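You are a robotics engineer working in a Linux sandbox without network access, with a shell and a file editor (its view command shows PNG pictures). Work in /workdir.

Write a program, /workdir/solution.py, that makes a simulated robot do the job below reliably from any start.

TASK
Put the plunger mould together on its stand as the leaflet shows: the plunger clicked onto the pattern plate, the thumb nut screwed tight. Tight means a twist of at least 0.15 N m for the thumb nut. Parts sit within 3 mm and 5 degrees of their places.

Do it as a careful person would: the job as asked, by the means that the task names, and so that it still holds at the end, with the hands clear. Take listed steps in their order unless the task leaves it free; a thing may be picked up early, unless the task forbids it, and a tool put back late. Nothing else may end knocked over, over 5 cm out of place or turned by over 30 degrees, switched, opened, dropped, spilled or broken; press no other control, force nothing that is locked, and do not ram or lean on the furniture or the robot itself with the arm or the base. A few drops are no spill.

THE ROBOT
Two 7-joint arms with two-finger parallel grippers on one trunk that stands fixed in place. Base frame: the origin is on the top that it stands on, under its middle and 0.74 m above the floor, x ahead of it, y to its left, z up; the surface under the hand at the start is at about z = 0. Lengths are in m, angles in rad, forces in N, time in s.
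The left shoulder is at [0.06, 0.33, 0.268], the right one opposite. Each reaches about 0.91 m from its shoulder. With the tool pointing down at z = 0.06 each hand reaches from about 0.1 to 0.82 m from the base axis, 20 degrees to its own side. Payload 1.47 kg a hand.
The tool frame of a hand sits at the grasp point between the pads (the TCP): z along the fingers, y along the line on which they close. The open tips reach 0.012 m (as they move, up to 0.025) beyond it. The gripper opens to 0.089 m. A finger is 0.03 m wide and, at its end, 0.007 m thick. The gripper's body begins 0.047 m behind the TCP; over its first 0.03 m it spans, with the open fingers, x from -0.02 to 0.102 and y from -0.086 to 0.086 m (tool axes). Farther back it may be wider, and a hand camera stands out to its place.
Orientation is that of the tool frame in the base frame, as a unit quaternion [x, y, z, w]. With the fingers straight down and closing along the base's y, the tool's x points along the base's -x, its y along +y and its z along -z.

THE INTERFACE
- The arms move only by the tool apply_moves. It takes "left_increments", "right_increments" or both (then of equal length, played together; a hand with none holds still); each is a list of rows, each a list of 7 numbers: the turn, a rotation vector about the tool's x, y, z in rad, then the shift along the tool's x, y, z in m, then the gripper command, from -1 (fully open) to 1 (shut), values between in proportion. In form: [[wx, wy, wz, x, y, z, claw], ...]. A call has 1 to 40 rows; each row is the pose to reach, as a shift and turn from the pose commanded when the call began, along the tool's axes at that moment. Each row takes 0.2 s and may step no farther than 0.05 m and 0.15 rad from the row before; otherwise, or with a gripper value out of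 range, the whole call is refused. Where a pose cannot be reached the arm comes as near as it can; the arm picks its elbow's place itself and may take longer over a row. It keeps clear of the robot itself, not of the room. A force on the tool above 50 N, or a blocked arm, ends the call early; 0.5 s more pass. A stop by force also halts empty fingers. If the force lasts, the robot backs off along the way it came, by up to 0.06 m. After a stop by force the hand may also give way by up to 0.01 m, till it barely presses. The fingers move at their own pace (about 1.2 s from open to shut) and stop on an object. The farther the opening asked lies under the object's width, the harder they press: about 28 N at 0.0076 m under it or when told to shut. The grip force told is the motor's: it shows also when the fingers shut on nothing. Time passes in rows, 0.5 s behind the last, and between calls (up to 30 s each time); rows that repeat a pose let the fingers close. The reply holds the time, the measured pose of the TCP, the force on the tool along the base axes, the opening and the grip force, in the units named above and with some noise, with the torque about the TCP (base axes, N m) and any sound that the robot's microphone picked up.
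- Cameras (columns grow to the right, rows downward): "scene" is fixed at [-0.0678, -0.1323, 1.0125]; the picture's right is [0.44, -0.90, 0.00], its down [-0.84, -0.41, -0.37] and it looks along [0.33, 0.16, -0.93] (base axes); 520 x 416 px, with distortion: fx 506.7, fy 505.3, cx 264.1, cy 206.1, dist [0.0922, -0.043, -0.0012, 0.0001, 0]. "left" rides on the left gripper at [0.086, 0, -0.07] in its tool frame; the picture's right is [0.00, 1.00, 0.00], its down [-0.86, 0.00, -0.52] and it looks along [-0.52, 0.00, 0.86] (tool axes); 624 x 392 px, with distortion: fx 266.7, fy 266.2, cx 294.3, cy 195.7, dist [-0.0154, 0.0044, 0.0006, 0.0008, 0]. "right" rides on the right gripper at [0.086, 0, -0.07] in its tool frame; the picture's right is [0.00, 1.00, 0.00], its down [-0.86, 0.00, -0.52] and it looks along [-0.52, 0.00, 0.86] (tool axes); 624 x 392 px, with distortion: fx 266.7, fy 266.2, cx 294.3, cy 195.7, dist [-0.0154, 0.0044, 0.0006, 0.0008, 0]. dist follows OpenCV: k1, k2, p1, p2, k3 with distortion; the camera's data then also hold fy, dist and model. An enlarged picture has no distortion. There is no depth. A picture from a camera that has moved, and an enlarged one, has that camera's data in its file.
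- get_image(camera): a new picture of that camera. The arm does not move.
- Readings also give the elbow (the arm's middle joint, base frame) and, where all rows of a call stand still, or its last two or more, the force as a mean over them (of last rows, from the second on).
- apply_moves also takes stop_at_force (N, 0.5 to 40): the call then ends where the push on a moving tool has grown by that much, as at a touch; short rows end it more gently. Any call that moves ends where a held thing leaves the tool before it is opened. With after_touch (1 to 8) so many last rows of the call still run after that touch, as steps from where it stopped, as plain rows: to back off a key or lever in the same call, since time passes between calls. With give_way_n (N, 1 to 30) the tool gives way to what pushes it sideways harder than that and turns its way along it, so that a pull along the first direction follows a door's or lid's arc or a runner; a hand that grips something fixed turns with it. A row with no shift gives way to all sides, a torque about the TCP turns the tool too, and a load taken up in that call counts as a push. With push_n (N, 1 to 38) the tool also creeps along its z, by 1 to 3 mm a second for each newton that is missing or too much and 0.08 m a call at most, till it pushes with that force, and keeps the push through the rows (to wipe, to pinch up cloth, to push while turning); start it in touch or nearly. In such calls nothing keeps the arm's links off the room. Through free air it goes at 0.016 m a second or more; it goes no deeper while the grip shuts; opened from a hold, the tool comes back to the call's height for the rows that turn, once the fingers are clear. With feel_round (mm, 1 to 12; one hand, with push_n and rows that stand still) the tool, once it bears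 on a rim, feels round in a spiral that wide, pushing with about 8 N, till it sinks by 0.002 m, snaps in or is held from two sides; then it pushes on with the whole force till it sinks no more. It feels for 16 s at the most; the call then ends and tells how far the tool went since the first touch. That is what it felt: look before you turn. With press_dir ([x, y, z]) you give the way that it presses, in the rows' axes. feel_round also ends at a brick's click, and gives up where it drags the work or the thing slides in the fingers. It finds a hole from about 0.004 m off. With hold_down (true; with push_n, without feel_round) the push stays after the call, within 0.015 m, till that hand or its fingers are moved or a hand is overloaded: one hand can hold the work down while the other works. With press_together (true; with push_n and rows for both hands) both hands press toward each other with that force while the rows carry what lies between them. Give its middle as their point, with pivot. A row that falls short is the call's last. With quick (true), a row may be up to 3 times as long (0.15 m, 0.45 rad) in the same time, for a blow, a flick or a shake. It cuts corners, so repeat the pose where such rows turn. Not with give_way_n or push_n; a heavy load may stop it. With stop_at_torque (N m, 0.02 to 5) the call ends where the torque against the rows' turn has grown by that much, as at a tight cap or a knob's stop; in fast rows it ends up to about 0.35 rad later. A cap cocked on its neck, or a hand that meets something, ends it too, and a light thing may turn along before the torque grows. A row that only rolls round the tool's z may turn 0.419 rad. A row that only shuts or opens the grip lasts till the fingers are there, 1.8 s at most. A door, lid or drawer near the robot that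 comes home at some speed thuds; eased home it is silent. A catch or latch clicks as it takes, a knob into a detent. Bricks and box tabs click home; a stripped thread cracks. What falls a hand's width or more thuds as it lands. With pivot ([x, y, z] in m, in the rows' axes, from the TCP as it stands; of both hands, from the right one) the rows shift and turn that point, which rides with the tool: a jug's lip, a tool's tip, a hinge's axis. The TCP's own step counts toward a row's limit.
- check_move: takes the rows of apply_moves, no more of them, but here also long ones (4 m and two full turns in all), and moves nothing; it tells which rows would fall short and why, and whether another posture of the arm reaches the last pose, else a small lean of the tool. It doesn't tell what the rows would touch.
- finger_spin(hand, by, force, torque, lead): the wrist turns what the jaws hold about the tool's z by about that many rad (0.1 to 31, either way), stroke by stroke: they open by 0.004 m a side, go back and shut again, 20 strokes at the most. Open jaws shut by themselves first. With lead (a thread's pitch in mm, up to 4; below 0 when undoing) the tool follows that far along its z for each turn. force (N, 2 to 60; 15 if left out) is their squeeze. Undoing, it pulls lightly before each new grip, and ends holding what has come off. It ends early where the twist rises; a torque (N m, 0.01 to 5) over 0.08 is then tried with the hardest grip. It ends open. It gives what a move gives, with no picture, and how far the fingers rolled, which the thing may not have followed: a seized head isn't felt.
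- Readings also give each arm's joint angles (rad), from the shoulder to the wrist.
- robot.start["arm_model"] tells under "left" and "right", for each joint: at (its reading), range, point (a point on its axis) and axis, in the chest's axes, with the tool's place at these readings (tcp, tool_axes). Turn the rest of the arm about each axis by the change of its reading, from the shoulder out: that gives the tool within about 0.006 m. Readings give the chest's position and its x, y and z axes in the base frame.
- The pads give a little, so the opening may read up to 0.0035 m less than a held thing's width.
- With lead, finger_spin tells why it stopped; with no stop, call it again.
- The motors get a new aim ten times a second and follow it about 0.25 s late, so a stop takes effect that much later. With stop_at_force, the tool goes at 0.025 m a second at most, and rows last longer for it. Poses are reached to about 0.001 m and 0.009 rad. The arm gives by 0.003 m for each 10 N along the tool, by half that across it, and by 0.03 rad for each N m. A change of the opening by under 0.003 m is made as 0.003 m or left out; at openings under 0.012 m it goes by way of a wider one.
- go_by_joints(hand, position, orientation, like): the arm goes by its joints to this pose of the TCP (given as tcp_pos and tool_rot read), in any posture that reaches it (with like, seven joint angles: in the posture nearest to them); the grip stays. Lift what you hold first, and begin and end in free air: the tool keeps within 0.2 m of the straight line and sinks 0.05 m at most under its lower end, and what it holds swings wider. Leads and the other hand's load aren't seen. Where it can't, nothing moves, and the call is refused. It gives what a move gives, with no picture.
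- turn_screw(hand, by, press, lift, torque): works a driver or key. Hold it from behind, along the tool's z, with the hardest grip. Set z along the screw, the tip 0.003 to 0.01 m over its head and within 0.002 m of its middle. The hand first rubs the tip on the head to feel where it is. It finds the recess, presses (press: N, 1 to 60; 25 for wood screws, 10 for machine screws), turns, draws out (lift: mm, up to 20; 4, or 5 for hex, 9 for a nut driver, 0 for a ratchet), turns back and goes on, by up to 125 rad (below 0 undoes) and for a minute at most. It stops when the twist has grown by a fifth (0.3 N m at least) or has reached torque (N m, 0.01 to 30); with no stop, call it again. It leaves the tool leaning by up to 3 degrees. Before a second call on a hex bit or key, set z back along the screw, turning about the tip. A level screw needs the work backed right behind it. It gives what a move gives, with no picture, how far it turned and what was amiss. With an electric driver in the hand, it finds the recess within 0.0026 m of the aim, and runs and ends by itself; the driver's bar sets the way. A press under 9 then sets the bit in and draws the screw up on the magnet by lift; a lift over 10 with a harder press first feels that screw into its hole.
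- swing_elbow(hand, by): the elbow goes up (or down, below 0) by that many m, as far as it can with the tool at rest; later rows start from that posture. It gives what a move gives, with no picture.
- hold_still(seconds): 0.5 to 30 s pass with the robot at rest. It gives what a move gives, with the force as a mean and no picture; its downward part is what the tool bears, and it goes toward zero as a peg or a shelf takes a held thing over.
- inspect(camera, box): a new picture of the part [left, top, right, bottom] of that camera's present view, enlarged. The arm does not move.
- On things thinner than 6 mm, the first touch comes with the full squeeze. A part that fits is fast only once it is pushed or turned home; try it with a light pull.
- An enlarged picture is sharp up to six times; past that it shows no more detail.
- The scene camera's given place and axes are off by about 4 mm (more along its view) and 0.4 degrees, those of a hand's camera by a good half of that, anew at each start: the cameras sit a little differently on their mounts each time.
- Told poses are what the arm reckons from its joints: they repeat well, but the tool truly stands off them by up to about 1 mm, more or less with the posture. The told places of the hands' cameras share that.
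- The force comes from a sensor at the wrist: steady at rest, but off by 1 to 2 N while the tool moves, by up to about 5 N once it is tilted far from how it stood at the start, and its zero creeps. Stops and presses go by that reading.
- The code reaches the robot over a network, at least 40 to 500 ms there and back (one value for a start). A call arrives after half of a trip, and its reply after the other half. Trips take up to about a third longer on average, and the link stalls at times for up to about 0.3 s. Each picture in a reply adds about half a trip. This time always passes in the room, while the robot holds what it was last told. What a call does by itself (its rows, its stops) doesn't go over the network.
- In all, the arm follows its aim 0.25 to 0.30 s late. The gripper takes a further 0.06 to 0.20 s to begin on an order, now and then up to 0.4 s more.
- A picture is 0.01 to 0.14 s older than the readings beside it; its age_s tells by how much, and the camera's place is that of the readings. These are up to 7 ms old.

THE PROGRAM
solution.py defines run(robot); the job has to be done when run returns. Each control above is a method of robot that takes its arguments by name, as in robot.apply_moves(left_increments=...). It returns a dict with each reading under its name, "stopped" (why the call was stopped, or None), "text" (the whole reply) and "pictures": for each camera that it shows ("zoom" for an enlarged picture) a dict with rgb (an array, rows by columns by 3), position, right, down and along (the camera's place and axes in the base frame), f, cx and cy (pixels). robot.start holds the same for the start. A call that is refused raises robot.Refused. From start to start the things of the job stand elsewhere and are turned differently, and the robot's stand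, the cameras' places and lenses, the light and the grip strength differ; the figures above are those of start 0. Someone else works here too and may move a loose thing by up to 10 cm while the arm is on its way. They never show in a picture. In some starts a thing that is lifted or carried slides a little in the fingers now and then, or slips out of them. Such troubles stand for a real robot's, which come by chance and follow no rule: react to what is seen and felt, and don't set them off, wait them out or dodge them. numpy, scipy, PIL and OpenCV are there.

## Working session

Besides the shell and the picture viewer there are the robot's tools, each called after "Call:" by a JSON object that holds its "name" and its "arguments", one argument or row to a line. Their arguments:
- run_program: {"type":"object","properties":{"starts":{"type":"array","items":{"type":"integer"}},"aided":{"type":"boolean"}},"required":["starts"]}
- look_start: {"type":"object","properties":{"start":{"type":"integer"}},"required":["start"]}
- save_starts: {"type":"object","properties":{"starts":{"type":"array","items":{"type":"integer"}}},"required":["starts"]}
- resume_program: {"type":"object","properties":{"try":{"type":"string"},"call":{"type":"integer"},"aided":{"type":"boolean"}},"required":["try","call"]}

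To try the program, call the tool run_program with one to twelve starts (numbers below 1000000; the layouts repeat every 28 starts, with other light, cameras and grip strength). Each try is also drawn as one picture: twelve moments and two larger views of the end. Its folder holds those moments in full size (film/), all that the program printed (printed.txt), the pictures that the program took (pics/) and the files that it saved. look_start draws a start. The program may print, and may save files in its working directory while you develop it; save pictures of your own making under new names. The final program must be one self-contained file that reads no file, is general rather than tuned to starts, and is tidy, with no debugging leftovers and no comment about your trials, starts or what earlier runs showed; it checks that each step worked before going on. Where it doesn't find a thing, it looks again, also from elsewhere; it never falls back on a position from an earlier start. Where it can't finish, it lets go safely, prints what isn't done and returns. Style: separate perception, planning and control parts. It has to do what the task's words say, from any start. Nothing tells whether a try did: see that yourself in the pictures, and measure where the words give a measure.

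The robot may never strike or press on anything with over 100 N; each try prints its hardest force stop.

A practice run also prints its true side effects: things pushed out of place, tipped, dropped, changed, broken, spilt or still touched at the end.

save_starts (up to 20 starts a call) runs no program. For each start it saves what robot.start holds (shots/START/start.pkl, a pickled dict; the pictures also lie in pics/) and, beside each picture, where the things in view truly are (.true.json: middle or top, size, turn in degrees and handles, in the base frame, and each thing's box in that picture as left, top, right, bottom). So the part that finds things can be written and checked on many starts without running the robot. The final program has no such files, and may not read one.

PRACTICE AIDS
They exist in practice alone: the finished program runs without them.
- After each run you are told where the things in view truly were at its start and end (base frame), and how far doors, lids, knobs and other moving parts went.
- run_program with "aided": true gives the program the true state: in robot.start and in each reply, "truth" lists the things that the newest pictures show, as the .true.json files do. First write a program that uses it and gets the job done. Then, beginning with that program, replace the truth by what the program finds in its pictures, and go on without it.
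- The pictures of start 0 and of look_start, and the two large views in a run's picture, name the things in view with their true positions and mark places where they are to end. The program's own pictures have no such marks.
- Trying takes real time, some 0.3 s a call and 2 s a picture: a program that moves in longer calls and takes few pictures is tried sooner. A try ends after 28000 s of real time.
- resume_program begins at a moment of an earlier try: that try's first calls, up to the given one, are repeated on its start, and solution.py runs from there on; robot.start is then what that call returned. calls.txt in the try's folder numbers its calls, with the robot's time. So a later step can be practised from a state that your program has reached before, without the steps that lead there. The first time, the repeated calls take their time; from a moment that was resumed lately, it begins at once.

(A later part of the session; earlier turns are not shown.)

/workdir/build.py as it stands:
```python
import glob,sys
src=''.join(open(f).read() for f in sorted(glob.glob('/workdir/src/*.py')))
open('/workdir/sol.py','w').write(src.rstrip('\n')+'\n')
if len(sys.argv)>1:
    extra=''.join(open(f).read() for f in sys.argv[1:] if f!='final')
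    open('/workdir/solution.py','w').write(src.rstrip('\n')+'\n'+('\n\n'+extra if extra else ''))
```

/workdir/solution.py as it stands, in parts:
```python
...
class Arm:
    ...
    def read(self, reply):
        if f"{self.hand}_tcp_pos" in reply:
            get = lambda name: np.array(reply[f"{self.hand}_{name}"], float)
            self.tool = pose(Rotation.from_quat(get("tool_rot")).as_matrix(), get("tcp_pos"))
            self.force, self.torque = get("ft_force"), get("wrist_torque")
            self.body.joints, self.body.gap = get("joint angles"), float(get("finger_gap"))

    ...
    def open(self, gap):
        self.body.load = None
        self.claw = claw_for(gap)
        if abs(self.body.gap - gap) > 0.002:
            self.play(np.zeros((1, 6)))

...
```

```bash
cd /workdir && cat src/00_head.py src/10_things.py src/60_job.py
```

```text
"""Put the plunger mould together on its stand with a two-armed robot.

The file has five parts: geometry, what is known of the things, perception
(pictures to poses), planning (poses to postures and paths) and control (the
robot's calls). The job at the end ties them together.
"""
import functools
import itertools
from dataclasses import dataclass, replace

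import cv2
import numpy as np
from scipy.sparse.csgraph import dijkstra
from scipy.spatial.transform import Rotation

HANDS = ("left", "right")
X, Y, Z = np.eye(3)


class Trouble(Exception):
    """A step did not work out; it may be tried again."""


class Refusal(Trouble):
    """The robot refused a call, and nothing moved."""


# =============================================================================
# Geometry: poses are 4 x 4 matrices, alone or in stacks
# =============================================================================

def norm(v):
    return np.linalg.norm(v, axis=-1)


def unit(v):
    return v / np.maximum(norm(v), 1e-12)[..., None]


def wrap(angle, period=2 * np.pi):
    return (angle + period / 2) % period - period / 2


def heading(angle):
    return np.array([np.cos(angle), np.sin(angle), 0.0])


def pose(rotation=np.eye(3), position=(0, 0, 0)):
    matrix = np.eye(4)
    matrix[:3, :3], matrix[:3, 3] = rotation, position
    return matrix


def shift(vector):
    return pose(position=vector)


def turn(vector):
    return pose(Rotation.from_rotvec(vector).as_matrix())


def turned_about(frame, vector, point):
    """The pose after a turn about an axis through a point, both in the base frame."""
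    return shift(point) @ turn(vector) @ shift(-np.asarray(point)) @ frame


def inverse(frame):
    return np.linalg.inv(frame)


def carry(frame, points):
    """Points given in a frame, expressed in the frame's parent."""
    return np.asarray(points) @ np.swapaxes(frame[..., :3, :3], -1, -2) + frame[..., None, :3, 3]


def place_of(frame):
    return frame[..., :3, 3]


def axis_of(frame):
    return frame[..., :3, 2]


def rotation_vector(frame):
    return Rotation.from_matrix(frame[..., :3, :3]).as_rotvec()


def angle_between(a, b):
    return np.arccos(np.clip(np.sum(unit(a) * unit(b), -1), -1, 1))


def segment_distance(points, a, b):
    along = np.clip((points - a) @ (b - a) / max((b - a) @ (b - a), 1e-12), 0, 1)
    return norm(points - a - along[..., None] * (b - a))


# =============================================================================
# The things: each has its origin in the middle of its underside, z along its axis
# =============================================================================

UPRIGHT, LYING, UPSIDE_DOWN = 0.0, np.pi / 2, np.pi
SQUARE = ((1, 1), (-1, 1), (-1, -1), (1, -1))
LOBE_DEPTH = 0.001


@dataclass(frozen=True, eq=False)
class Kind:
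    """A body of revolution, or a bar or block if it has sides."""
    name: str
    colour: str
    outline_mm: tuple               # (radius, height) from the bottom up
    tilts: tuple = (UPRIGHT,)       # the leans of its axis in which it can rest
    sides: tuple = ()               # half length and half width
    hole_mm: float = 0              # half the width of the hole in its top
    blunt_mm: tuple = ()            # corners of the outline that show no edge, nor does the wall above them
    lobes: int = 0                  # round its widest part
    coloured: tuple = (0, 1)        # the heights between which it has its colour
    falls: tuple = ()               # further leans in which it may rest after a fall
    reversible: bool = False        # its two ends are alike

    @property
    def outline(self):
        return np.array(self.outline_mm) / 1000

    @property
    def height(self):
        return self.outline[-1, 1]

    @property
    def radius(self):
        return self.outline[:, 0].max()

    def ring(self, radius, height):
        """The corners of its cross-section at a corner of the outline."""
        if self.sides:
            return np.array([(x * self.sides[0], y * self.sides[1], height) for x, y in SQUARE])
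        points = circle(radius, height, int(np.clip(radius * 6000, 24, 96)))
        if self.lobes and radius == self.radius:
            points[:, :2] *= 1 - LOBE_DEPTH / radius * np.sin(self.lobes / 2 * np.arctan2(points[:, 1:2], points[:, :1])) ** 2
        return points

    def holes(self):
        half = self.hole_mm / 1000
        square = np.array([(x * half, y * half, self.height) for x, y in SQUARE])
        return [square if self.sides else circle(half, self.height, 32)] if half else []

    def pieces(self, heights=(0, 1)):
        """Clouds of points whose convex hulls make up the body."""
        if self.sides:
            return [np.r_[self.ring(0, 0), self.ring(0, self.height)]]
        return [np.r_[circle(*low, 20), circle(*high, 20)] for low, high in itertools.pairwise(self.outline)
                if heights[0] <= low[1] < high[1] <= heights[1]]

    def has_heading(self, tilt):
        """Whether it matters which way it points when it rests with a tilt."""
        return bool(self.sides) or tilt not in (UPRIGHT, UPSIDE_DOWN)

    def resting(self, xy, yaw=0.0, tilt=UPRIGHT):
        """Its pose on the table, with its middle over xy."""
        frame = turn(Z * yaw) @ turn((-X if self.sides else Y) * tilt)
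        lowest = np.min(self.outline[:, 1] * np.cos(tilt) - (self.sides[1] if self.sides else self.outline[:, 0]) * np.sin(tilt))
        middle = axis_of(frame) * self.height / 2
        return shift([xy[0] - middle[0], xy[1] - middle[1], -lowest]) @ frame

    def contains(self, points, skin=0.0):
        """Which points, given in its own frame, lie deeper inside than skin."""
        height = points[..., 2]
        within = (height > skin) & (height < self.height - skin)
        if self.sides:
            return within & np.all(np.abs(points[..., :2]) < np.subtract(self.sides, skin), -1)
        radii, heights = self.outline[:, 0], self.outline[:, 1] + 1e-9 * np.arange(len(self.outline))
        wall = np.minimum(np.interp(height - skin, heights, radii), np.interp(height + skin, heights, radii))
        return within & (norm(points[..., :2]) < wall - skin - LOBE_DEPTH * bool(self.lobes))


def circle(radius, height, count):
    angles = np.arange(count) * 2 * np.pi / count
    return np.c_[radius * np.cos(angles), radius * np.sin(angles), np.full(count, height)]


STAND = Kind("stand", "dark or wood", ((45, 0), (45, 14), (22.5, 14), (22.5, 48), (16.5, 48), (14.5, 52)))
PLATE = Kind("pattern plate", "pink", ((23.4, 0), (23.4, 11.6), (5.75, 11.6), (5.75, 17.8), (5.25, 19.4)),
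             falls=(LYING, UPSIDE_DOWN))
PLUNGER = Kind("plunger", "green", ((23.25, 0), (23.25, 10.8), (4.6, 10.8), (4.6, 84), (3.4, 84), (3.4, 98), (3, 98), (3, 108.8), (2, 110)),
               tilts=(np.radians(101.8), UPRIGHT), blunt_mm=((3.4, 84), (3.4, 98)), coloured=(0, 0.085))
BARREL = Kind("barrel", "grey", ((27.5, 0), (27.5, 64), (11, 64), (11, 74)), (UPRIGHT, LYING), hole_mm=5.6,
              falls=(np.radians(149), UPSIDE_DOWN))
SPRING = Kind("spring", "grey", ((7, 0), (7.5, 0.8), (7.5, 44), (7, 45)), (UPRIGHT, LYING), blunt_mm=((7, 0), (7, 45)), reversible=True)
COLLAR = Kind("collar", "yellow", ((11.85, 0), (11.85, 10)), hole_mm=6.45, falls=(LYING,), reversible=True)
HANDLE = Kind("handle", "green", ((41.5, 0), (41.5, 14)), sides=(0.0395, 0.0106), hole_mm=3.8, falls=(LYING,), reversible=True)
NUT = Kind("thumb nut", "pink", ((7, 0), (7, 4.85), (13.95, 4.85), (13.95, 17), (11, 19)), lobes=8,
           coloured=(0.0048, 1), falls=(LYING, UPSIDE_DOWN))
SHANK = Kind("square shank", "grey", ((5, 0), (5, 14)), sides=(0.0035, 0.0035))
BLOCK = Kind("peg block", "wood", ((42.5, 0), (42.5, 12)), sides=(0.03, 0.03))
TUB = Kind("tub", "yellow", ((55, 0), (55, 112), (56, 112), (56, 128)), coloured=(0.11, 1))
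PARTS = (PLATE, PLUNGER, BARREL, SPRING, COLLAR, HANDLE, NUT)
# The height of each part's underside over the table in the finished mould.
SEAT = {STAND: 0.0, PLATE: 0.048, PLUNGER: 0.060, BARREL: 0.014, SPRING: 0.088, COLLAR: 0.133, HANDLE: 0.144, NUT: 0.158}
# The leaflet's easel, seen from its side: (back from its front edge, height); and its width.
EASEL, EASEL_WIDTH = np.array([(0, 0), (0.134, 0.265), (0.14, 0.265), (0.193, 0)]), 0.42


@dataclass(frozen=True, eq=False)
class Thing:
    """A kind of thing at a pose."""
    kind: Kind
    frame: np.ndarray

    @property
    def middle(self):
        return place_of(self.frame) + axis_of(self.frame) * self.kind.height / 2

    @property
    def tilt(self):
        return angle_between(axis_of(self.frame), Z)

    @property
    def top(self):
        return place_of(self.frame) + axis_of(self.frame) * self.kind.height

    @property
    def rest(self):
        """The tilt of the way of resting that it is nearest to."""
        return min(self.kind.tilts + self.kind.falls, key=lambda tilt: abs(tilt - self.tilt))

    @property
    def yaw(self):
        return np.arctan2(-self.frame[0, 1], self.frame[1, 1])

    def pieces(self, heights=(0, 1)):
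        return [carry(self.frame, piece) for piece in self.kind.pieces(heights)]

    def bare_pieces(self, eye):
        """The pieces that hide some of its colour from an eye."""
        low = self.kind.coloured[0]
        return self.pieces((0, low + 1e-4)) if low and (eye - place_of(self.frame)) @ axis_of(self.frame) < low else []

    def moved(self, by):
        return Thing(self.kind, by @ self.frame)

    def contains(self, points, skin=0.0):
        return self.kind.contains((points - place_of(self.frame)) @ self.frame[:3, :3], skin)



# =============================================================================
# The job
# =============================================================================

TRIES = 20
SNUG, TIGHT = 0.09, 0.15        # twists of the nut (N m)
PITCH = 0.001           # of the nut's thread
THREAD = 0.0055         # how far over its seat the nut is when it has just caught
HANDLE_PLAY = 0.12      # how far the handle turns either way on its square
NUT_OPENING, HANDLE_OPENING = 0.042, 0.04
# How far over its seat a part may be when the hand has lowered it.
HOME = {PLATE: 0.002, PLUNGER: 0.0055, BARREL: 0.003, SPRING: 0.012, COLLAR: 0.003, HANDLE: 0.003, NUT: 0.0105}
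# How far over its seat a part may seem in a picture without hanging on something.
SEEMS_HOME = {PLATE: 0.0035, PLUNGER: np.inf, BARREL: 0.01, SPRING: np.inf, COLLAR: 0.007, HANDLE: 0.008, NUT: np.inf}


class Job:
    def __init__(self, robot):
        self.rig = Rig(robot)
        self.arms = self.rig.arms
        self.world = self.planner = self.site = None
        self.lookouts = {}
        self.unsure = set()                 # loose parts that have moved unseen
        self.spot = np.array([0.3, 0, 0])   # where something last went wrong
        self.stand_settled = self.clicked = self.tight = False

    # ---- Looking round ----

    def sweep(self, arm):
        """Four pictures all round, by rolling the wrist: (picture, the tool's pose, the robot's balls) each."""
        joints, shots = arm.body.joints, []
        for roll in np.copysign(1, joints[6]) * (np.clip(abs(joints[6]), 1.8, 2.9) - np.arange(4) * np.pi / 2):
            arm.follow([arm.body.joints, np.r_[joints[:6], roll]])
            shots.append((arm.picture(), arm.tool, self.rig.robot_balls()))
        return shots

    @staticmethod
    def views_of(arm, shots):
        return [View(Picture(data, tool @ arm.mount), arm.balance, balls) for data, tool, balls in shots]

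    def first_look(self):
        """Look round from over the places where the hands start, and learn the cameras and the table."""
        views = []
        for arm in self.arms.values():
            arm.open(FULL_GAP)
            arm.rise(max(0.36 - arm.tool[2, 3], 0))
            self.lookouts[arm.hand] = arm.body.joints
        for arm in self.arms.values():
            shots = self.sweep(arm)
            arm.mount = camera_mount([data for data, _, _ in shots], arm.body.gap)
            arm.balance = white_balance([Picture(data, tool @ arm.mount) for data, tool, _ in shots])
            views += self.views_of(arm, shots)
        self.world = World(find_table(views), {}, {})
        self.planner = Planner({hand: arm.body for hand, arm in self.arms.items()}, self.world)
        self.take_stock(views)
        if not self.world.mould or any(kind not in self.world.loose for kind in PARTS):
            self.look_round(elsewhere=True)

    def go_up(self, elsewhere=False):
        """Take the hands to where they first looked round from, or to other high places."""
        for hand in sorted(HANDS, key=lambda hand: -self.arms[hand].tool[2, 3]):
            goals = itertools.chain([] if elsewhere else [self.lookouts[hand]], itertools.islice(self.planner.lookouts(hand, self.spot), 4))
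            if any(self.travel(hand, goal) for goal in goals):
                self.arms[hand].open(FULL_GAP)

    def look_round(self, elsewhere):
        self.go_up(elsewhere)
        self.take_stock([view for hand, arm in self.arms.items() if self.planner.can_roll(hand, arm.body.joints)
                         for view in self.views_of(arm, self.sweep(arm))])

    def take_stock(self, views):
        """Note where the views show the things. What they do not show is taken to be where it was."""
        world = self.world
        known = world.mould.get(STAND)
        riders = [part.moved(inverse(known.frame)) for kind, part in world.mould.items() if kind is not STAND]
        found = find_things(views, world.table, {**world.loose, **world.mould}, riders)
        stand = found.pop(STAND, None)
        for kind, thing in found.items():
            if kind not in PARTS or not known:
                world.loose[kind] = thing
            elif kind not in world.loose or norm(thing.middle - world.loose[kind].middle) > 0.01:
                world.loose[kind] = thing
                self.unsure.add(kind)
        if stand and not known:
            world.mould[STAND] = stand
        elif stand and norm(stand.middle - known.middle) > 0.006:
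            world.shift_mould(stand.middle - known.middle)

    # ---- Getting about ----

    def travel(self, hand, goal):
        """Take an arm to a posture; tells whether there was a way."""
        if np.allclose(self.arms[hand].body.joints, goal, atol=0.01):
            return True
        path = self.planner.path(hand, goal)
        try:
            if path is not None:
                self.arms[hand].follow(path)
        except Refusal:
            return False
        return path is not None

    def make_way(self, *sites):
        """Take the idle arm to one place after another out of the way of the other's sites; yields at each."""
        idle = other(sites[0].hand)
        return (goal for goal in self.planner.retreats(idle, np.vstack([site.postures for site in sites])) if self.travel(idle, goal))

    def bring(self, site, alone=True):
        """Take a hand to where it looks at a site."""
< truncated lines 355-456 >
...oose if it hangs too high."""
        world, kind = self.world, part.kind
        rise = 0.015 if felt_home else np.clip(world.top()[2] - SEAT[kind], 0.006, 0.065)
        world.mould.pop(kind, None)
        picture = arm.close_up(np.r_[corners_of(part), corners_of(part) + rise * Z], 0.012)
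        seen = measure_height(picture, part, self.blockers(arm), rise, any_yaw=not felt_home)
        if not (seen or felt_home) or not has_colour(picture, arm.balance, seen or part):
            raise Trouble(f"the {kind.name} is not in sight")
        if seen and (seen.frame[2, 3] - SEAT[kind] > SEEMS_HOME[kind] or (kind is PLUNGER and not self.clicked)):
            world.loose[kind] = seen
        else:
            world.mould[kind] = Thing(kind, shift(place_of(part.frame)) @ turn(Z * (seen or part).yaw))

    def look_on_mould(self, kind):
        """Look whether a part that is not on the table has got onto the mould."""
        grip, site = self.planner.viewpoint(kind)
        arm = self.arms[site.hand]
        arm.open(grip.opening)
        self.bring(site)
        self.see_mould(arm)
        self.see_seated(arm, self.let_go_at(kind), felt_home=False)

    def let_go_at(self, kind, yaw=0.0):
        """A part where the hand leaves it on the mould."""
        return self.world.seated(kind, yaw).moved(shift(Z * THREAD * (kind is NUT)))

    # ---- Moving a part ----

    def grasp(self, arm, tool, width, name):
        """Come up to a thing that is between the open fingers at a pose, and shut on it."""
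        if arm.feel(tool, stride=0.004):
            raise Trouble(f"the fingers met something at the {name}")
        arm.shut()
        if abs(arm.body.gap - width) > 0.003:
            raise Trouble(f"the fingers missed the {name}")

    def take(self, site, grip):
        arm, world = self.arms[site.hand], self.world
        arm.open(grip.opening)
        self.bring(site)
        part = self.see_loose(arm, site.part)
        look, hover, bottom = line_to_part(part, placing(grip.load(site.part), part, site.poses[-1]), grip.width, world.lift(part))
        arm.move(hover)
        self.grasp(arm, bottom, grip.width, part.kind.name)
        load = world.loose.pop(part.kind).moved(inverse(arm.tool))
        arm.body.load, arm.grip = load.moved(shift(-Y * load.middle[1])), grip
        arm.move(hover)
        arm.move(look)

    def put_down(self, site):
        arm = self.arms[site.hand]
        self.bring(site)
        steady = self.see_load(arm)
        tool = placing(arm.body.load, site.part, site.poses[-1])
        look, hover, bottom = line_to_part(site.part, tool, arm.grip.width, self.world.lift(site.part))
        unloaded = arm.force
        early = arm.feel(hover, 6.0, 0.005) or arm.feel(shift(Z * 0.005) @ bottom)
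        if not early:
            arm.feel(shift(Z * -0.004) @ bottom, 2.0, 0.001)
        arm.ease(unloaded)
        arm.open(arm.grip.opening)
        self.world.loose[site.part.kind] = site.part
        if early or not steady or site.part.rest in site.part.kind.falls or arm.grip.turning:
            self.unsure.add(site.part.kind)
        arm.move(hover)
        arm.move(look)

    def put_on(self, site):
        arm, kind, world = self.arms[site.hand], site.part.kind, self.world
        yaw = site.part.yaw
        self.bring(site)
        if not self.see_load(arm):
            raise Trouble(f"the {kind.name} has slid in the fingers")
        self.see_mould(arm)
        if PLUNGER in world.mould:
            picture = self.see_top(arm)
            yaw = self.see_square(arm, picture, yaw) if kind is HANDLE else yaw
        goal = world.seated(kind, yaw)
        _, hover, bottom = line_to_seat(goal, placing(arm.body.load, goal, site.poses[-1]), world.top(), arm.grip.opening)
        arm.move(hover)
        arm.feel(shift(Z * (world.top()[2] + 0.004 - SEAT[kind])) @ bottom, stride=0.005)
        unloaded = arm.force
        self.rig.sounds.clear()
        self.lower(arm, bottom, unloaded)
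        if kind is PLUNGER:
            self.click(arm)
        world.mould[kind], arm.body.load = self.let_go_at(kind, arm.held.yaw), None
        if kind is NUT:
            arm.press(6)
            arm.roll(STROKE, push_n=6)
        arm.ease(unloaded)
        if kind is PLUNGER:
            self.centre(arm, place_of(bottom))
        arm.open(arm.grip.opening)
        arm.rise(hover[2, 3] - arm.tool[2, 3])
        self.rig.rest()
        self.see_seated(arm, world.mould[kind], felt_home=True)

    def lower(self, arm, bottom, unloaded):
        """Lower the load onto the mould until it is home, feeling round wherever it hangs."""
        kind = arm.body.load.kind

        def to_go():
            return arm.held.frame[2, 3] - SEAT[kind]

        for attempt in range(6):
            arm.feel(shift(Z * -0.002) @ bottom, 3.0, 0.002)
            if attempt and to_go() > HOME[kind]:
                self.see_load(arm)
            if to_go() < HOME[kind]:
                return
            if kind is HANDLE and to_go() < 0.0155:
                arm.press(5)
                arm.roll(STROKE if attempt % 2 else -STROKE, 0.1, push_n=5)
            else:
                arm.press(8, feel_round=4)
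            arm.ease(unloaded)
            bottom = shift(-Z * to_go()) @ arm.tool
        raise Trouble(f"the {kind.name} does not go on")

    def click(self, arm):
        """Press the plunger onto the plate until it is heard to take."""
        for force, options in ((25, {}), (33, {}), (28, {"feel_round": 3})):
            arm.press(force, **options)
            if any("snap" in sound or "click" in sound for sound in self.rig.sounds):
                self.clicked = True
                return
        raise Trouble("the plunger does not click onto the plate")

    def centre(self, arm, aimed):
        """With the plunger in the fingers, taken there by aiming at a point, set the plate in the stand's middle."""
        aside = self.world.off_centre()
        if norm(aside) > 0.0007:
            middle = shift((aimed - aside - place_of(arm.tool)) * (1, 1, 0)) @ arm.tool
            arm.move(shift(Z * 0.002) @ middle)
            arm.feel(middle, 2.0, 0.001)
            self.world.shift_mould(-aside, but=STAND)

    def fit(self, kind):
        """Put a part on the mould, by way of the table if need be."""
        if kind not in self.world.loose:
            self.look_on_mould(kind)
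        for _ in range(7):
            if kind in self.world.mould:
                return
            if kind in self.unsure and not self.world.is_over_mould(self.world.loose[kind]):
                self.examine(kind)
            self.unsure.add(kind)
            transfer = self.planner.transfer(self.world.loose[kind])
            self.unsure.remove(kind)
            next(self.make_way(transfer.pick, transfer.drop), None)
            self.take(transfer.pick, transfer.grip)
            (self.put_on if transfer.final else self.put_down)(transfer.drop)
        raise Trouble(f"the {kind.name} does not get onto the mould")

    def settle_stand(self):
        """If the hands cannot work well where the stand is, set it a little aside."""
        found = self.planner.stand_shift()
        if found:
            grip, site, by = found
            arm = self.arms[site.hand]
            arm.open(grip.opening)
            self.bring(site)
            self.see_mould(arm)
            _, hover, bottom = shift(self.world.top() - site.part.top) @ site.poses
            arm.move(hover)
            self.grasp(arm, bottom, grip.width, STAND.name)
            self.stand_settled = True
            if not arm.feel(shift(Z * 0.005) @ bottom, 15.0, 0.001):
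                arm.feel(shift(by + Z * 0.005) @ bottom, 8.0)
            moved = (place_of(arm.tool) - place_of(bottom)) * (1, 1, 0)
            arm.move(shift(moved) @ bottom)
            self.world.shift_mould(moved)
            arm.open(grip.opening)
            arm.move(shift(moved) @ hover)
        self.stand_settled = True

    # ---- Screwing the nut tight ----

    def over_nut(self, arm, site):
        """From where it looks, bring the open hand down round the nut. Gives the tool's pose there."""
        self.see_top(arm)
        bottom = shift((self.world.top() - site.part.top) * (1, 1, 0) + 0.004 * Z) @ site.poses[-1]
        arm.move(shift(Z * 0.03) @ bottom)
        self.grasp(arm, bottom, FITTING_GRIPS[NUT][0].width, NUT.name)
        return bottom

    def swing_handle(self, arm, site, yaw):
        """Turn the nut, which takes the plunger and handle along, until the handle has a yaw."""
        for _ in range(5):
            self.see_mould(arm)
            handle = self.world.mould[HANDLE] = self.see_handle(arm, yaw)
            if abs(wrap(handle.yaw - yaw)) < 0.12:
                return
            to_go = (handle.yaw - yaw) % np.pi
            bottom, strokes = self.over_nut(arm, site), int(np.ceil(to_go / STROKE))
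            for _ in range(strokes):
                arm.regrip(bottom, NUT_OPENING)
                arm.roll(to_go / strokes)
            arm.open(NUT_OPENING)
            arm.rise(0.03)
            arm.move(site.poses[0])
            self.rig.rest()
        raise Trouble("the handle does not turn to where it can be held")

    def run_down(self, arm, bottom, push=0):
        """Turn the nut until it is snug; a push keeps the plunger from turning along. Gives the number of strokes."""
        for stroke in range(1, 40):
            force = arm.force
            if push:
                arm.press(push, rows=2)
            arm.roll(STROKE + arm.miss(bottom)[2], FAST_ROLL, **({"push_n": push} if push else {}))
            torque = arm.torque[2]
            if push:
                arm.ease(force)
            if torque - arm.regrip(bottom, NUT_OPENING)[2] > SNUG:
                return stroke
            nut = self.world.mould[NUT]
            self.world.mould[NUT] = nut.moved(shift(-Z * min(PITCH * STROKE / (2 * np.pi), nut.frame[2, 3] - SEAT[NUT])))
        raise Trouble("the thumb nut does not get snug")

    @staticmethod
    def square_up(arm, bottom):
        """Undo the snug nut until the plunger turns with it, and bring the plunger back into the handle's play."""
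        for _ in range(3):
            arm.regrip(bottom @ turn(Z * STROKE), NUT_OPENING)
            arm.roll(-STROKE, FAST_ROLL)
        arm.roll(HANDLE_PLAY / 2)

    @staticmethod
    def wrench(arm, bottom):
        """Turn the snug nut on in small steps until it takes a twist well over the one asked."""
        most = 0.0
        for enough in TIGHT * np.array([2.3, 2.3, 2.1, 1.8, 1.5, 1.3]):
            unloaded = arm.regrip(bottom, NUT_OPENING)[2]
            for _ in range(32):
                arm.roll(0.05 if most > TIGHT else 0.2, FAST_ROLL)
                twist = arm.torque[2] - unloaded
                most = max(most, twist)
                if twist > enough:
                    return
                if abs(arm.miss(bottom)[2]) > STROKE:
                    break
        raise Trouble("the thumb nut does not get tight")

    def screw(self, arm, bottom):
        """Screw the nut tight, with the handle true on its square."""
        self.run_down(arm, bottom)
        for _ in range(3):
            self.square_up(arm, bottom)
            if self.run_down(arm, bottom, push=15) <= 5:
                break
        self.wrench(arm, bottom)

    def tighten(self):
        """One hand holds the handle while the other screws the nut down on it."""
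        hold, twist = self.planner.tightening(self.world.mould[HANDLE].yaw)
        holder, turner = self.arms[hold.hand], self.arms[twist.hand]
        turner.open(NUT_OPENING)
        self.bring(twist)
        self.swing_handle(turner, twist, hold.part.yaw)
        holder.open(HANDLE_OPENING)
        self.bring(hold)
        self.see_mould(holder)
        look, near, held = self.world.mould[HANDLE].frame @ inverse(hold.part.frame) @ hold.poses
        holder.move(near)
        try:
            self.grasp(holder, held, FITTING_GRIPS[HANDLE][0].width, HANDLE.name)
            self.bring(twist, alone=False)
            self.screw(turner, self.over_nut(turner, twist))
        finally:
            turner.open(NUT_OPENING)
            self.lift_clear(turner)
            holder.open(HANDLE_OPENING)
            holder.move(near)
            holder.move(look)
        self.rig.rest()
        nut = self.world.mould[NUT] = self.world.seated(NUT)
        self.see_mould(holder)
        seen = measure_height(holder.close_up(corners_of(nut), 0.015), nut, self.blockers(holder, NUT), 0.009)
        if seen and seen.frame[2, 3] - SEAT[NUT] > 0.004:
            raise Trouble("the thumb nut binds before it is home")
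        self.tight = True

    # ---- The whole job ----

    def carry_on(self):
        """Do all that is left of the job."""
        if not self.world:
            self.first_look()
        if not self.world.mould:
            raise Trouble("the stand is not in sight")
        if not self.stand_settled:
            self.settle_stand()
        for kind in PARTS:
            if kind not in self.world.mould:
                self.fit(kind)
        self.tighten()

    def free_hands(self):
        """Let go of what is not a load, lift the hands clear, the higher one first, and put loads down."""
        for arm in sorted(self.arms.values(), key=lambda arm: -arm.tool[2, 3]):
            if arm.claw == SHUT and not arm.body.load:
                arm.open(min(arm.body.gap + 0.016, FULL_GAP))
            self.lift_clear(arm)
        for hand, arm in self.arms.items():
            if arm.body.load:
                self.put_down(self.planner.aside(hand, arm.grip))

    def recover(self, elsewhere):
        """After a step went wrong: shun its site, free the hands and see anew where things are."""
        if self.site:
            self.planner.failed.append(self.site)
            self.spot = self.site.part.middle
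            self.site = None
        if self.world:
            self.free_hands()
            self.look_round(elsewhere)

    def leave(self):
        """End with empty hands, high over the table."""
        if self.world:
            self.free_hands()
            self.go_up()

    def undone(self):
        fitted = self.world.mould if self.world else {}
        return [f"the {kind.name} is not on the mould" for kind in PARTS if kind not in fitted] + ["the thumb nut is not tight"] * (not self.tight)


def run(robot):
    job = Job(robot)
    for attempt in range(TRIES):
        try:
            if attempt:
                job.recover(elsewhere=attempt % 2 == 0)
            job.carry_on()
            break
        except Trouble as trouble:
            print(f"A step went wrong: {trouble}.")
    for _ in range(3):
        try:
            job.leave()
            break
        except Trouble as trouble:
            print(f"While leaving: {trouble}.")
    print("Not done: " + "; ".join(job.undone()) + "." if job.undone() else "The mould is put together and the thumb nut is tight.")
```

```bash
cd /workdir && sed -n 98,218p src/60_job.py; cat src/50_arm.py
```

```text
        try:
            if path is not None:
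                self.arms[hand].follow(path)
        except Refusal:
            return False
        return path is not None

    def make_way(self, *sites):
        """Take the idle arm to one place after another out of the way of the other's sites; yields at each."""
        idle = other(sites[0].hand)
        return (goal for goal in self.planner.retreats(idle, np.vstack([site.postures for site in sites])) if self.travel(idle, goal))

    def bring(self, site, alone=True):
        """Take a hand to where it looks at a site."""
        self.site = site
        if not any(self.travel(site.hand, site.postures[0]) for _ in (self.make_way(site) if alone else [None])):
            raise Trouble(f"the {site.hand} arm finds no way to the {site.part.kind.name}")
        self.rig.rest()

    def lift_clear(self, arm):
        for _ in range(8):
            if not self.planner.is_clear(arm.hand):
                arm.rise(0.03)

    # ---- Looking closely ----

    def blockers(self, arm, *without):
        """All that may hide something from an arm's camera."""
        return [thing for thing in self.world.things() if thing.kind not in without] + arm.fingers() + ([arm.held] if arm.body.load else [])

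    def see_loose(self, arm, part):
        """Measure and note where a loose part is."""
        picture, blockers = arm.close_up(corners_of(part), 0.014), self.blockers(arm, part.kind)
        del self.world.loose[part.kind]
        seen = (measure_hanging if self.world.is_over_mould(part) else measure_resting)(picture, part, blockers)
        if not seen or not has_colour(picture, arm.balance, seen):
            raise Trouble(f"the {part.kind.name} is not where it was")
        self.world.loose[part.kind] = seen
        return seen

    def examine(self, kind):
        """Go and look closely how a loose part rests."""
        part = self.world.loose[kind]
        site = self.planner.close_look(part)
        arm = self.arms[site.hand]
        arm.open(FULL_GAP)
        self.bring(site)
        picture = arm.close_up(corners_of(self.world.loose.pop(kind)), 0.025)
        seen = measure_fallen(picture, part, self.blockers(arm), arm.balance)
        if not seen or not has_colour(picture, arm.balance, seen):
            raise Trouble(f"the {kind.name} is not where it seemed to be")
        self.world.loose[kind] = seen
        self.unsure.discard(kind)

    def see_load(self, arm):
        """Measure how the load sits in the fingers; tells whether that is still about as it was taken."""
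        held = arm.held
        if held.kind is SPRING:     # its turns look all alike, and it has room to spare on the rod
            return True
        picture = arm.close_up(corners_of(held), 0.01)
        seen = measure_held(picture, held, arm.tool, arm.body.gap, self.world.things())
        if seen:
            arm.body.load = seen.moved(inverse(arm.tool))
        return seen and angle_between(axis_of(seen.frame), axis_of(held.frame)) < (0.05 if held.kind is NUT else 0.2)

    def see_mould(self, arm):
        """Measure where the stand is, and how far the parts stand aside on it."""
        world = self.world
        picture = arm.close_up(np.concatenate([corners_of(part) for part in world.mould.values()]), 0.012)
        rounds = [kind for kind in world.mould if kind not in (SPRING, HANDLE, NUT)]

        def aside(kinds, reach):
            return measure_mould(picture, [world.mould[kind] for kind in kinds], self.blockers(arm, *kinds), reach)

        whole = aside(rounds, 0.012)
        if whole is None:
            raise Trouble("the mould is not where it was")
        world.shift_mould(whole)
        if rounds[1:]:
            stand, parts = aside(rounds[:1], 0.002), aside(rounds[1:], 0.002)
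            if stand is not None and parts is not None:
                world.shift_mould(stand)
                world.shift_mould(parts - stand, but=STAND)
        if rounds[-1] is PLATE and arm.body.load and not has_colour(picture, arm.balance, world.mould[PLATE]):
            del world.mould[PLATE]
            raise Trouble("the pattern plate is no longer on the stand")

    def see_top(self, arm):
        """Measure more finely where the plunger's tip is, or the nut on it. Gives the picture."""
        world = self.world
        part = world.mould.get(NUT) or world.mould[PLUNGER]
        picture = arm.close_up(np.array([world.top(), world.top() - 0.03 * Z]), 0.016)
        aside = measure_mould(picture, [part], self.blockers(arm, part.kind), 0.002)
        if aside is not None:
            world.shift_mould(aside, but=STAND)
        elif part.kind is NUT and not has_colour(picture, arm.balance, part):
            del world.mould[NUT]
            raise Trouble("the thumb nut is no longer on the plunger")
        return picture

    def see_square(self, arm, picture, yaw):
        """A yaw of the handle that matches the square under the plunger's tip, up to a stroke on from the given one."""
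        shank = Thing(SHANK, self.world.seated(HANDLE, yaw - STROKE / 2).frame)
        return (measure_yaw(picture, shank, self.blockers(arm), np.pi / 2) or shank).yaw

    def see_handle(self, arm, yaw):
        """The handle as it is turned on the mould; of its two yaws, that nearer to the given one."""
        handle = self.world.seated(HANDLE, yaw)
        picture = arm.close_up(circle(HANDLE.radius, 0, 12) + handle.top, 0.008)
        seen = measure_yaw(picture, handle, self.blockers(arm, HANDLE), np.pi)
        if not seen:
            raise Trouble("the handle is not to be seen on the mould")
        return self.world.seated(HANDLE, seen.yaw)

    def see_seated(self, arm, part, felt_home):
        """Look whether a part sits on the mould, and note it there; or as loose if it hangs too high."""
        world, kind = self.world, part.kind
        rise = 0.015 if felt_home else np.clip(world.top()[2] - SEAT[kind], 0.006, 0.065)
        world.mould.pop(kind, None)
        picture = arm.close_up(np.r_[corners_of(part), corners_of(part) + rise * Z], 0.012)
        seen = measure_height(picture, part, self.blockers(arm), rise, any_yaw=not felt_home)


# =============================================================================
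# Control: the robot's calls
# =============================================================================

GIVE = 0.0003       # how far the arm gives along the tool for each newton
SHUT = 1.0
FAST_ROLL = 0.41    # the most that a row rolls the wrist


def claw_for(gap):
    return float(max(1 - 2 * gap / FULL_GAP, -1))


class Rig:
    """The robot, with the newest readings of both arms."""

    def __init__(self, robot):
        self.robot = robot
        self.arms = {hand: Arm(self, hand, robot.start) for hand in HANDS}
        self.sounds = []

    def call(self, control, **arguments):
        try:
            reply = getattr(self.robot, control)(**arguments)
        except self.robot.Refused as refusal:
            raise Refusal(f"the robot refused a call: {refusal}") from None
        for arm in self.arms.values():
            arm.read(reply)
        self.sounds += [line for line in reply["text"].splitlines() if line.startswith("heard")]
        return reply

    def rest(self):
        """Let the arms come to rest, and take steady readings."""
        self.call("hold_still", seconds=0.5)

    def robot_balls(self):
        """Centres and radii of balls that cover the robot in pictures."""
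        arms = [replace(arm.body, load=None).balls() for arm in self.arms.values()]
        balls = np.vstack([np.vstack(arms) * (1, 1, 1, 1.1) + (0, 0, 0, 0.003), balls_along(MAST, 0.6) + (0, 0, 0, 0.005),
                           [(*arm.body.chain.foot, 0.072) for arm in self.arms.values()]])
        return balls[:, :3], balls[:, 3]


class Arm:
    """One arm with its gripper and camera."""

    def __init__(self, rig, hand, start):
        self.rig, self.hand = rig, hand
        self.body = Body(Chain(start, hand), np.zeros(7), FULL_GAP)
        self.claw, self.grip = -1.0, None
        self.lens, self.mount, self.balance = start["pictures"][hand], CAMERA, None
        self.tool = self.force = self.torque = None
        self.read(start)

    def read(self, reply):
        if f"{self.hand}_tcp_pos" in reply:
            get = lambda name: np.array(reply[f"{self.hand}_{name}"], float)
            self.tool = pose(Rotation.from_quat(get("tool_rot")).as_matrix(), get("tcp_pos"))
            self.force, self.torque = get("ft_force"), get("wrist_torque")
            self.body.joints, self.body.gap = get("joint angles"), float(get("finger_gap"))

    @property
    def held(self):
        """The load, in the base frame."""
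        return self.body.load.moved(self.tool)

    def picture(self):
        return self.rig.call("get_image", camera=self.hand)["pictures"][self.hand]

    def close_up(self, points, margin):
        """An enlarged picture of the points, with a margin (m) round them."""
        whole = Picture(self.lens, self.tool @ self.mount)
        pixels, border = whole.project(points), margin * whole.focal[0] / whole.depth(points).min()
        size = (whole.width, whole.height)
        low, high = np.clip(pixels.min(0) - border, 0, size), np.clip(pixels.max(0) + border, 0, size)
        if (high - low).min() < 12:
            raise Trouble("what was to be looked at is out of view")
        reply = self.rig.call("inspect", camera=self.hand, box=[int(edge) for edge in (*low, *high)])
        return Picture(reply["pictures"]["zoom"], self.tool @ self.mount)

    def fingers(self):
        return finger_blocks(self.tool, self.body.gap)

    def play(self, rows, **options):
        """Run rows of (turn, shift, claw); without a claw the grip stays as it is."""
        rows = [[*map(float, row), self.claw][:7] for row in rows]
        self.claw = rows[-1][6]
        return self.checked(self.rig.call("apply_moves", **{f"{self.hand}_increments": rows}, **options), bool(options))

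    def checked(self, reply, may_stop):
        load = self.body.load
        if load and (self.body.gap < 0.6 * self.grip.width or "left the tool" in (reply["stopped"] or "")):
            self.body.load = None
            raise Trouble(f"the {load.kind.name} slipped out of the fingers")
        if reply["stopped"] and not may_stop:
            raise Trouble(f"the {self.hand} arm was stopped: {reply['stopped']}")
        return reply

    def miss(self, target):
        """The turn and shift that lead to a pose, in the tool frame."""
        change = inverse(self.tool) @ target
        return np.r_[rotation_vector(change), place_of(change)]

    def rows_to(self, target, stride=0.02, twist=0.14):
        """Rows that lead straight to a pose, each by a stride (m) or twist (rad) at most."""
        change = self.miss(target)
        count = int(np.clip(np.ceil(max(norm(change[:3]) / twist, norm(change[3:]) / stride)), 1, 40))
        return np.linspace(0, change, count + 1)[1:]

    def confirm(self, target):
        left = self.miss(target)
        if norm(left[3:]) > 0.005 or norm(left[:3]) > 0.05:
            raise Trouble(f"the {self.hand} arm falls short of a pose")

    def move(self, target):
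        """Go straight to a pose through free air."""
        self.play(self.rows_to(target))
        self.confirm(target)

    def rise(self, height):
        """Go straight up, as far as the arm can."""
        self.play(self.rows_to(shift(Z * height) @ self.tool))

    def feel(self, target, force=3.0, stride=0.003):
        """Go slowly toward a pose until something is touched; tells whether it was."""
        touched = bool(self.play(self.rows_to(target, stride), stop_at_force=force)["stopped"])
        if not touched:
            self.confirm(target)
        return touched

    def roll(self, angle, twist=0.14, **options):
        """Roll about the tool's axis; tells whether that was stopped."""
        count = max(int(np.ceil(abs(angle) / twist)), 1)
        return bool(self.play(np.linspace(0, (0, 0, angle, 0, 0, 0), count + 1)[1:], **options)["stopped"])

    def regrip(self, target, gap):
        """Open, roll to a pose and shut again. Gives the torque that was read with open fingers."""
        self.open(gap)
        self.roll(self.miss(target)[2], FAST_ROLL)
        if norm(self.miss(target)[3:]) > 0.001:
            self.move(target)
        unloaded = self.torque
        self.shut()
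        return unloaded

    def press(self, force, rows=5, **options):
        """Push straight down with a force."""
        down = [float(part) for part in -Z @ self.tool[:3, :3]]
        return self.play(np.zeros((rows, 6)), push_n=force, press_dir=down, **options)

    def ease(self, unloaded):
        """Take a downward push off, till the force reads as it did in free air."""
        for _ in range(3):
            push = (self.force - unloaded)[2]
            if push < 2.0:
                return
            self.play(self.rows_to(shift(Z * GIVE * push) @ self.tool))

    def follow(self, postures):
        """Go by the joints through postures, in short legs."""
        chain = self.body.chain
        for start, end in itertools.pairwise(postures):
            legs = int(np.ceil(np.max(np.abs(end - start) / (0.7, 0.7, 0.7, 0.7, 0.7, 0.7, 1.6)) + 1e-6))
            for joints in np.linspace(start, end, legs + 1)[1:]:
                tool = chain.tool(joints)
                self.checked(self.rig.call("go_by_joints", hand=self.hand, position=place_of(tool).tolist(), like=joints.tolist(),
                                           orientation=Rotation.from_matrix(tool[:3, :3]).as_quat().tolist()), False)

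    def open(self, gap):
        self.body.load = None
        self.claw = claw_for(gap)
        if abs(self.body.gap - gap) > 0.002:
            self.play(np.zeros((1, 6)))

    def shut(self):
        self.claw = SHUT
        self.play(np.zeros((1, 6)))
```

```bash
cd /workdir && python build.py hooks.py && python -c "import ast;ast.parse(open('solution.py').read())" && echo ok
```

```text
ok
```

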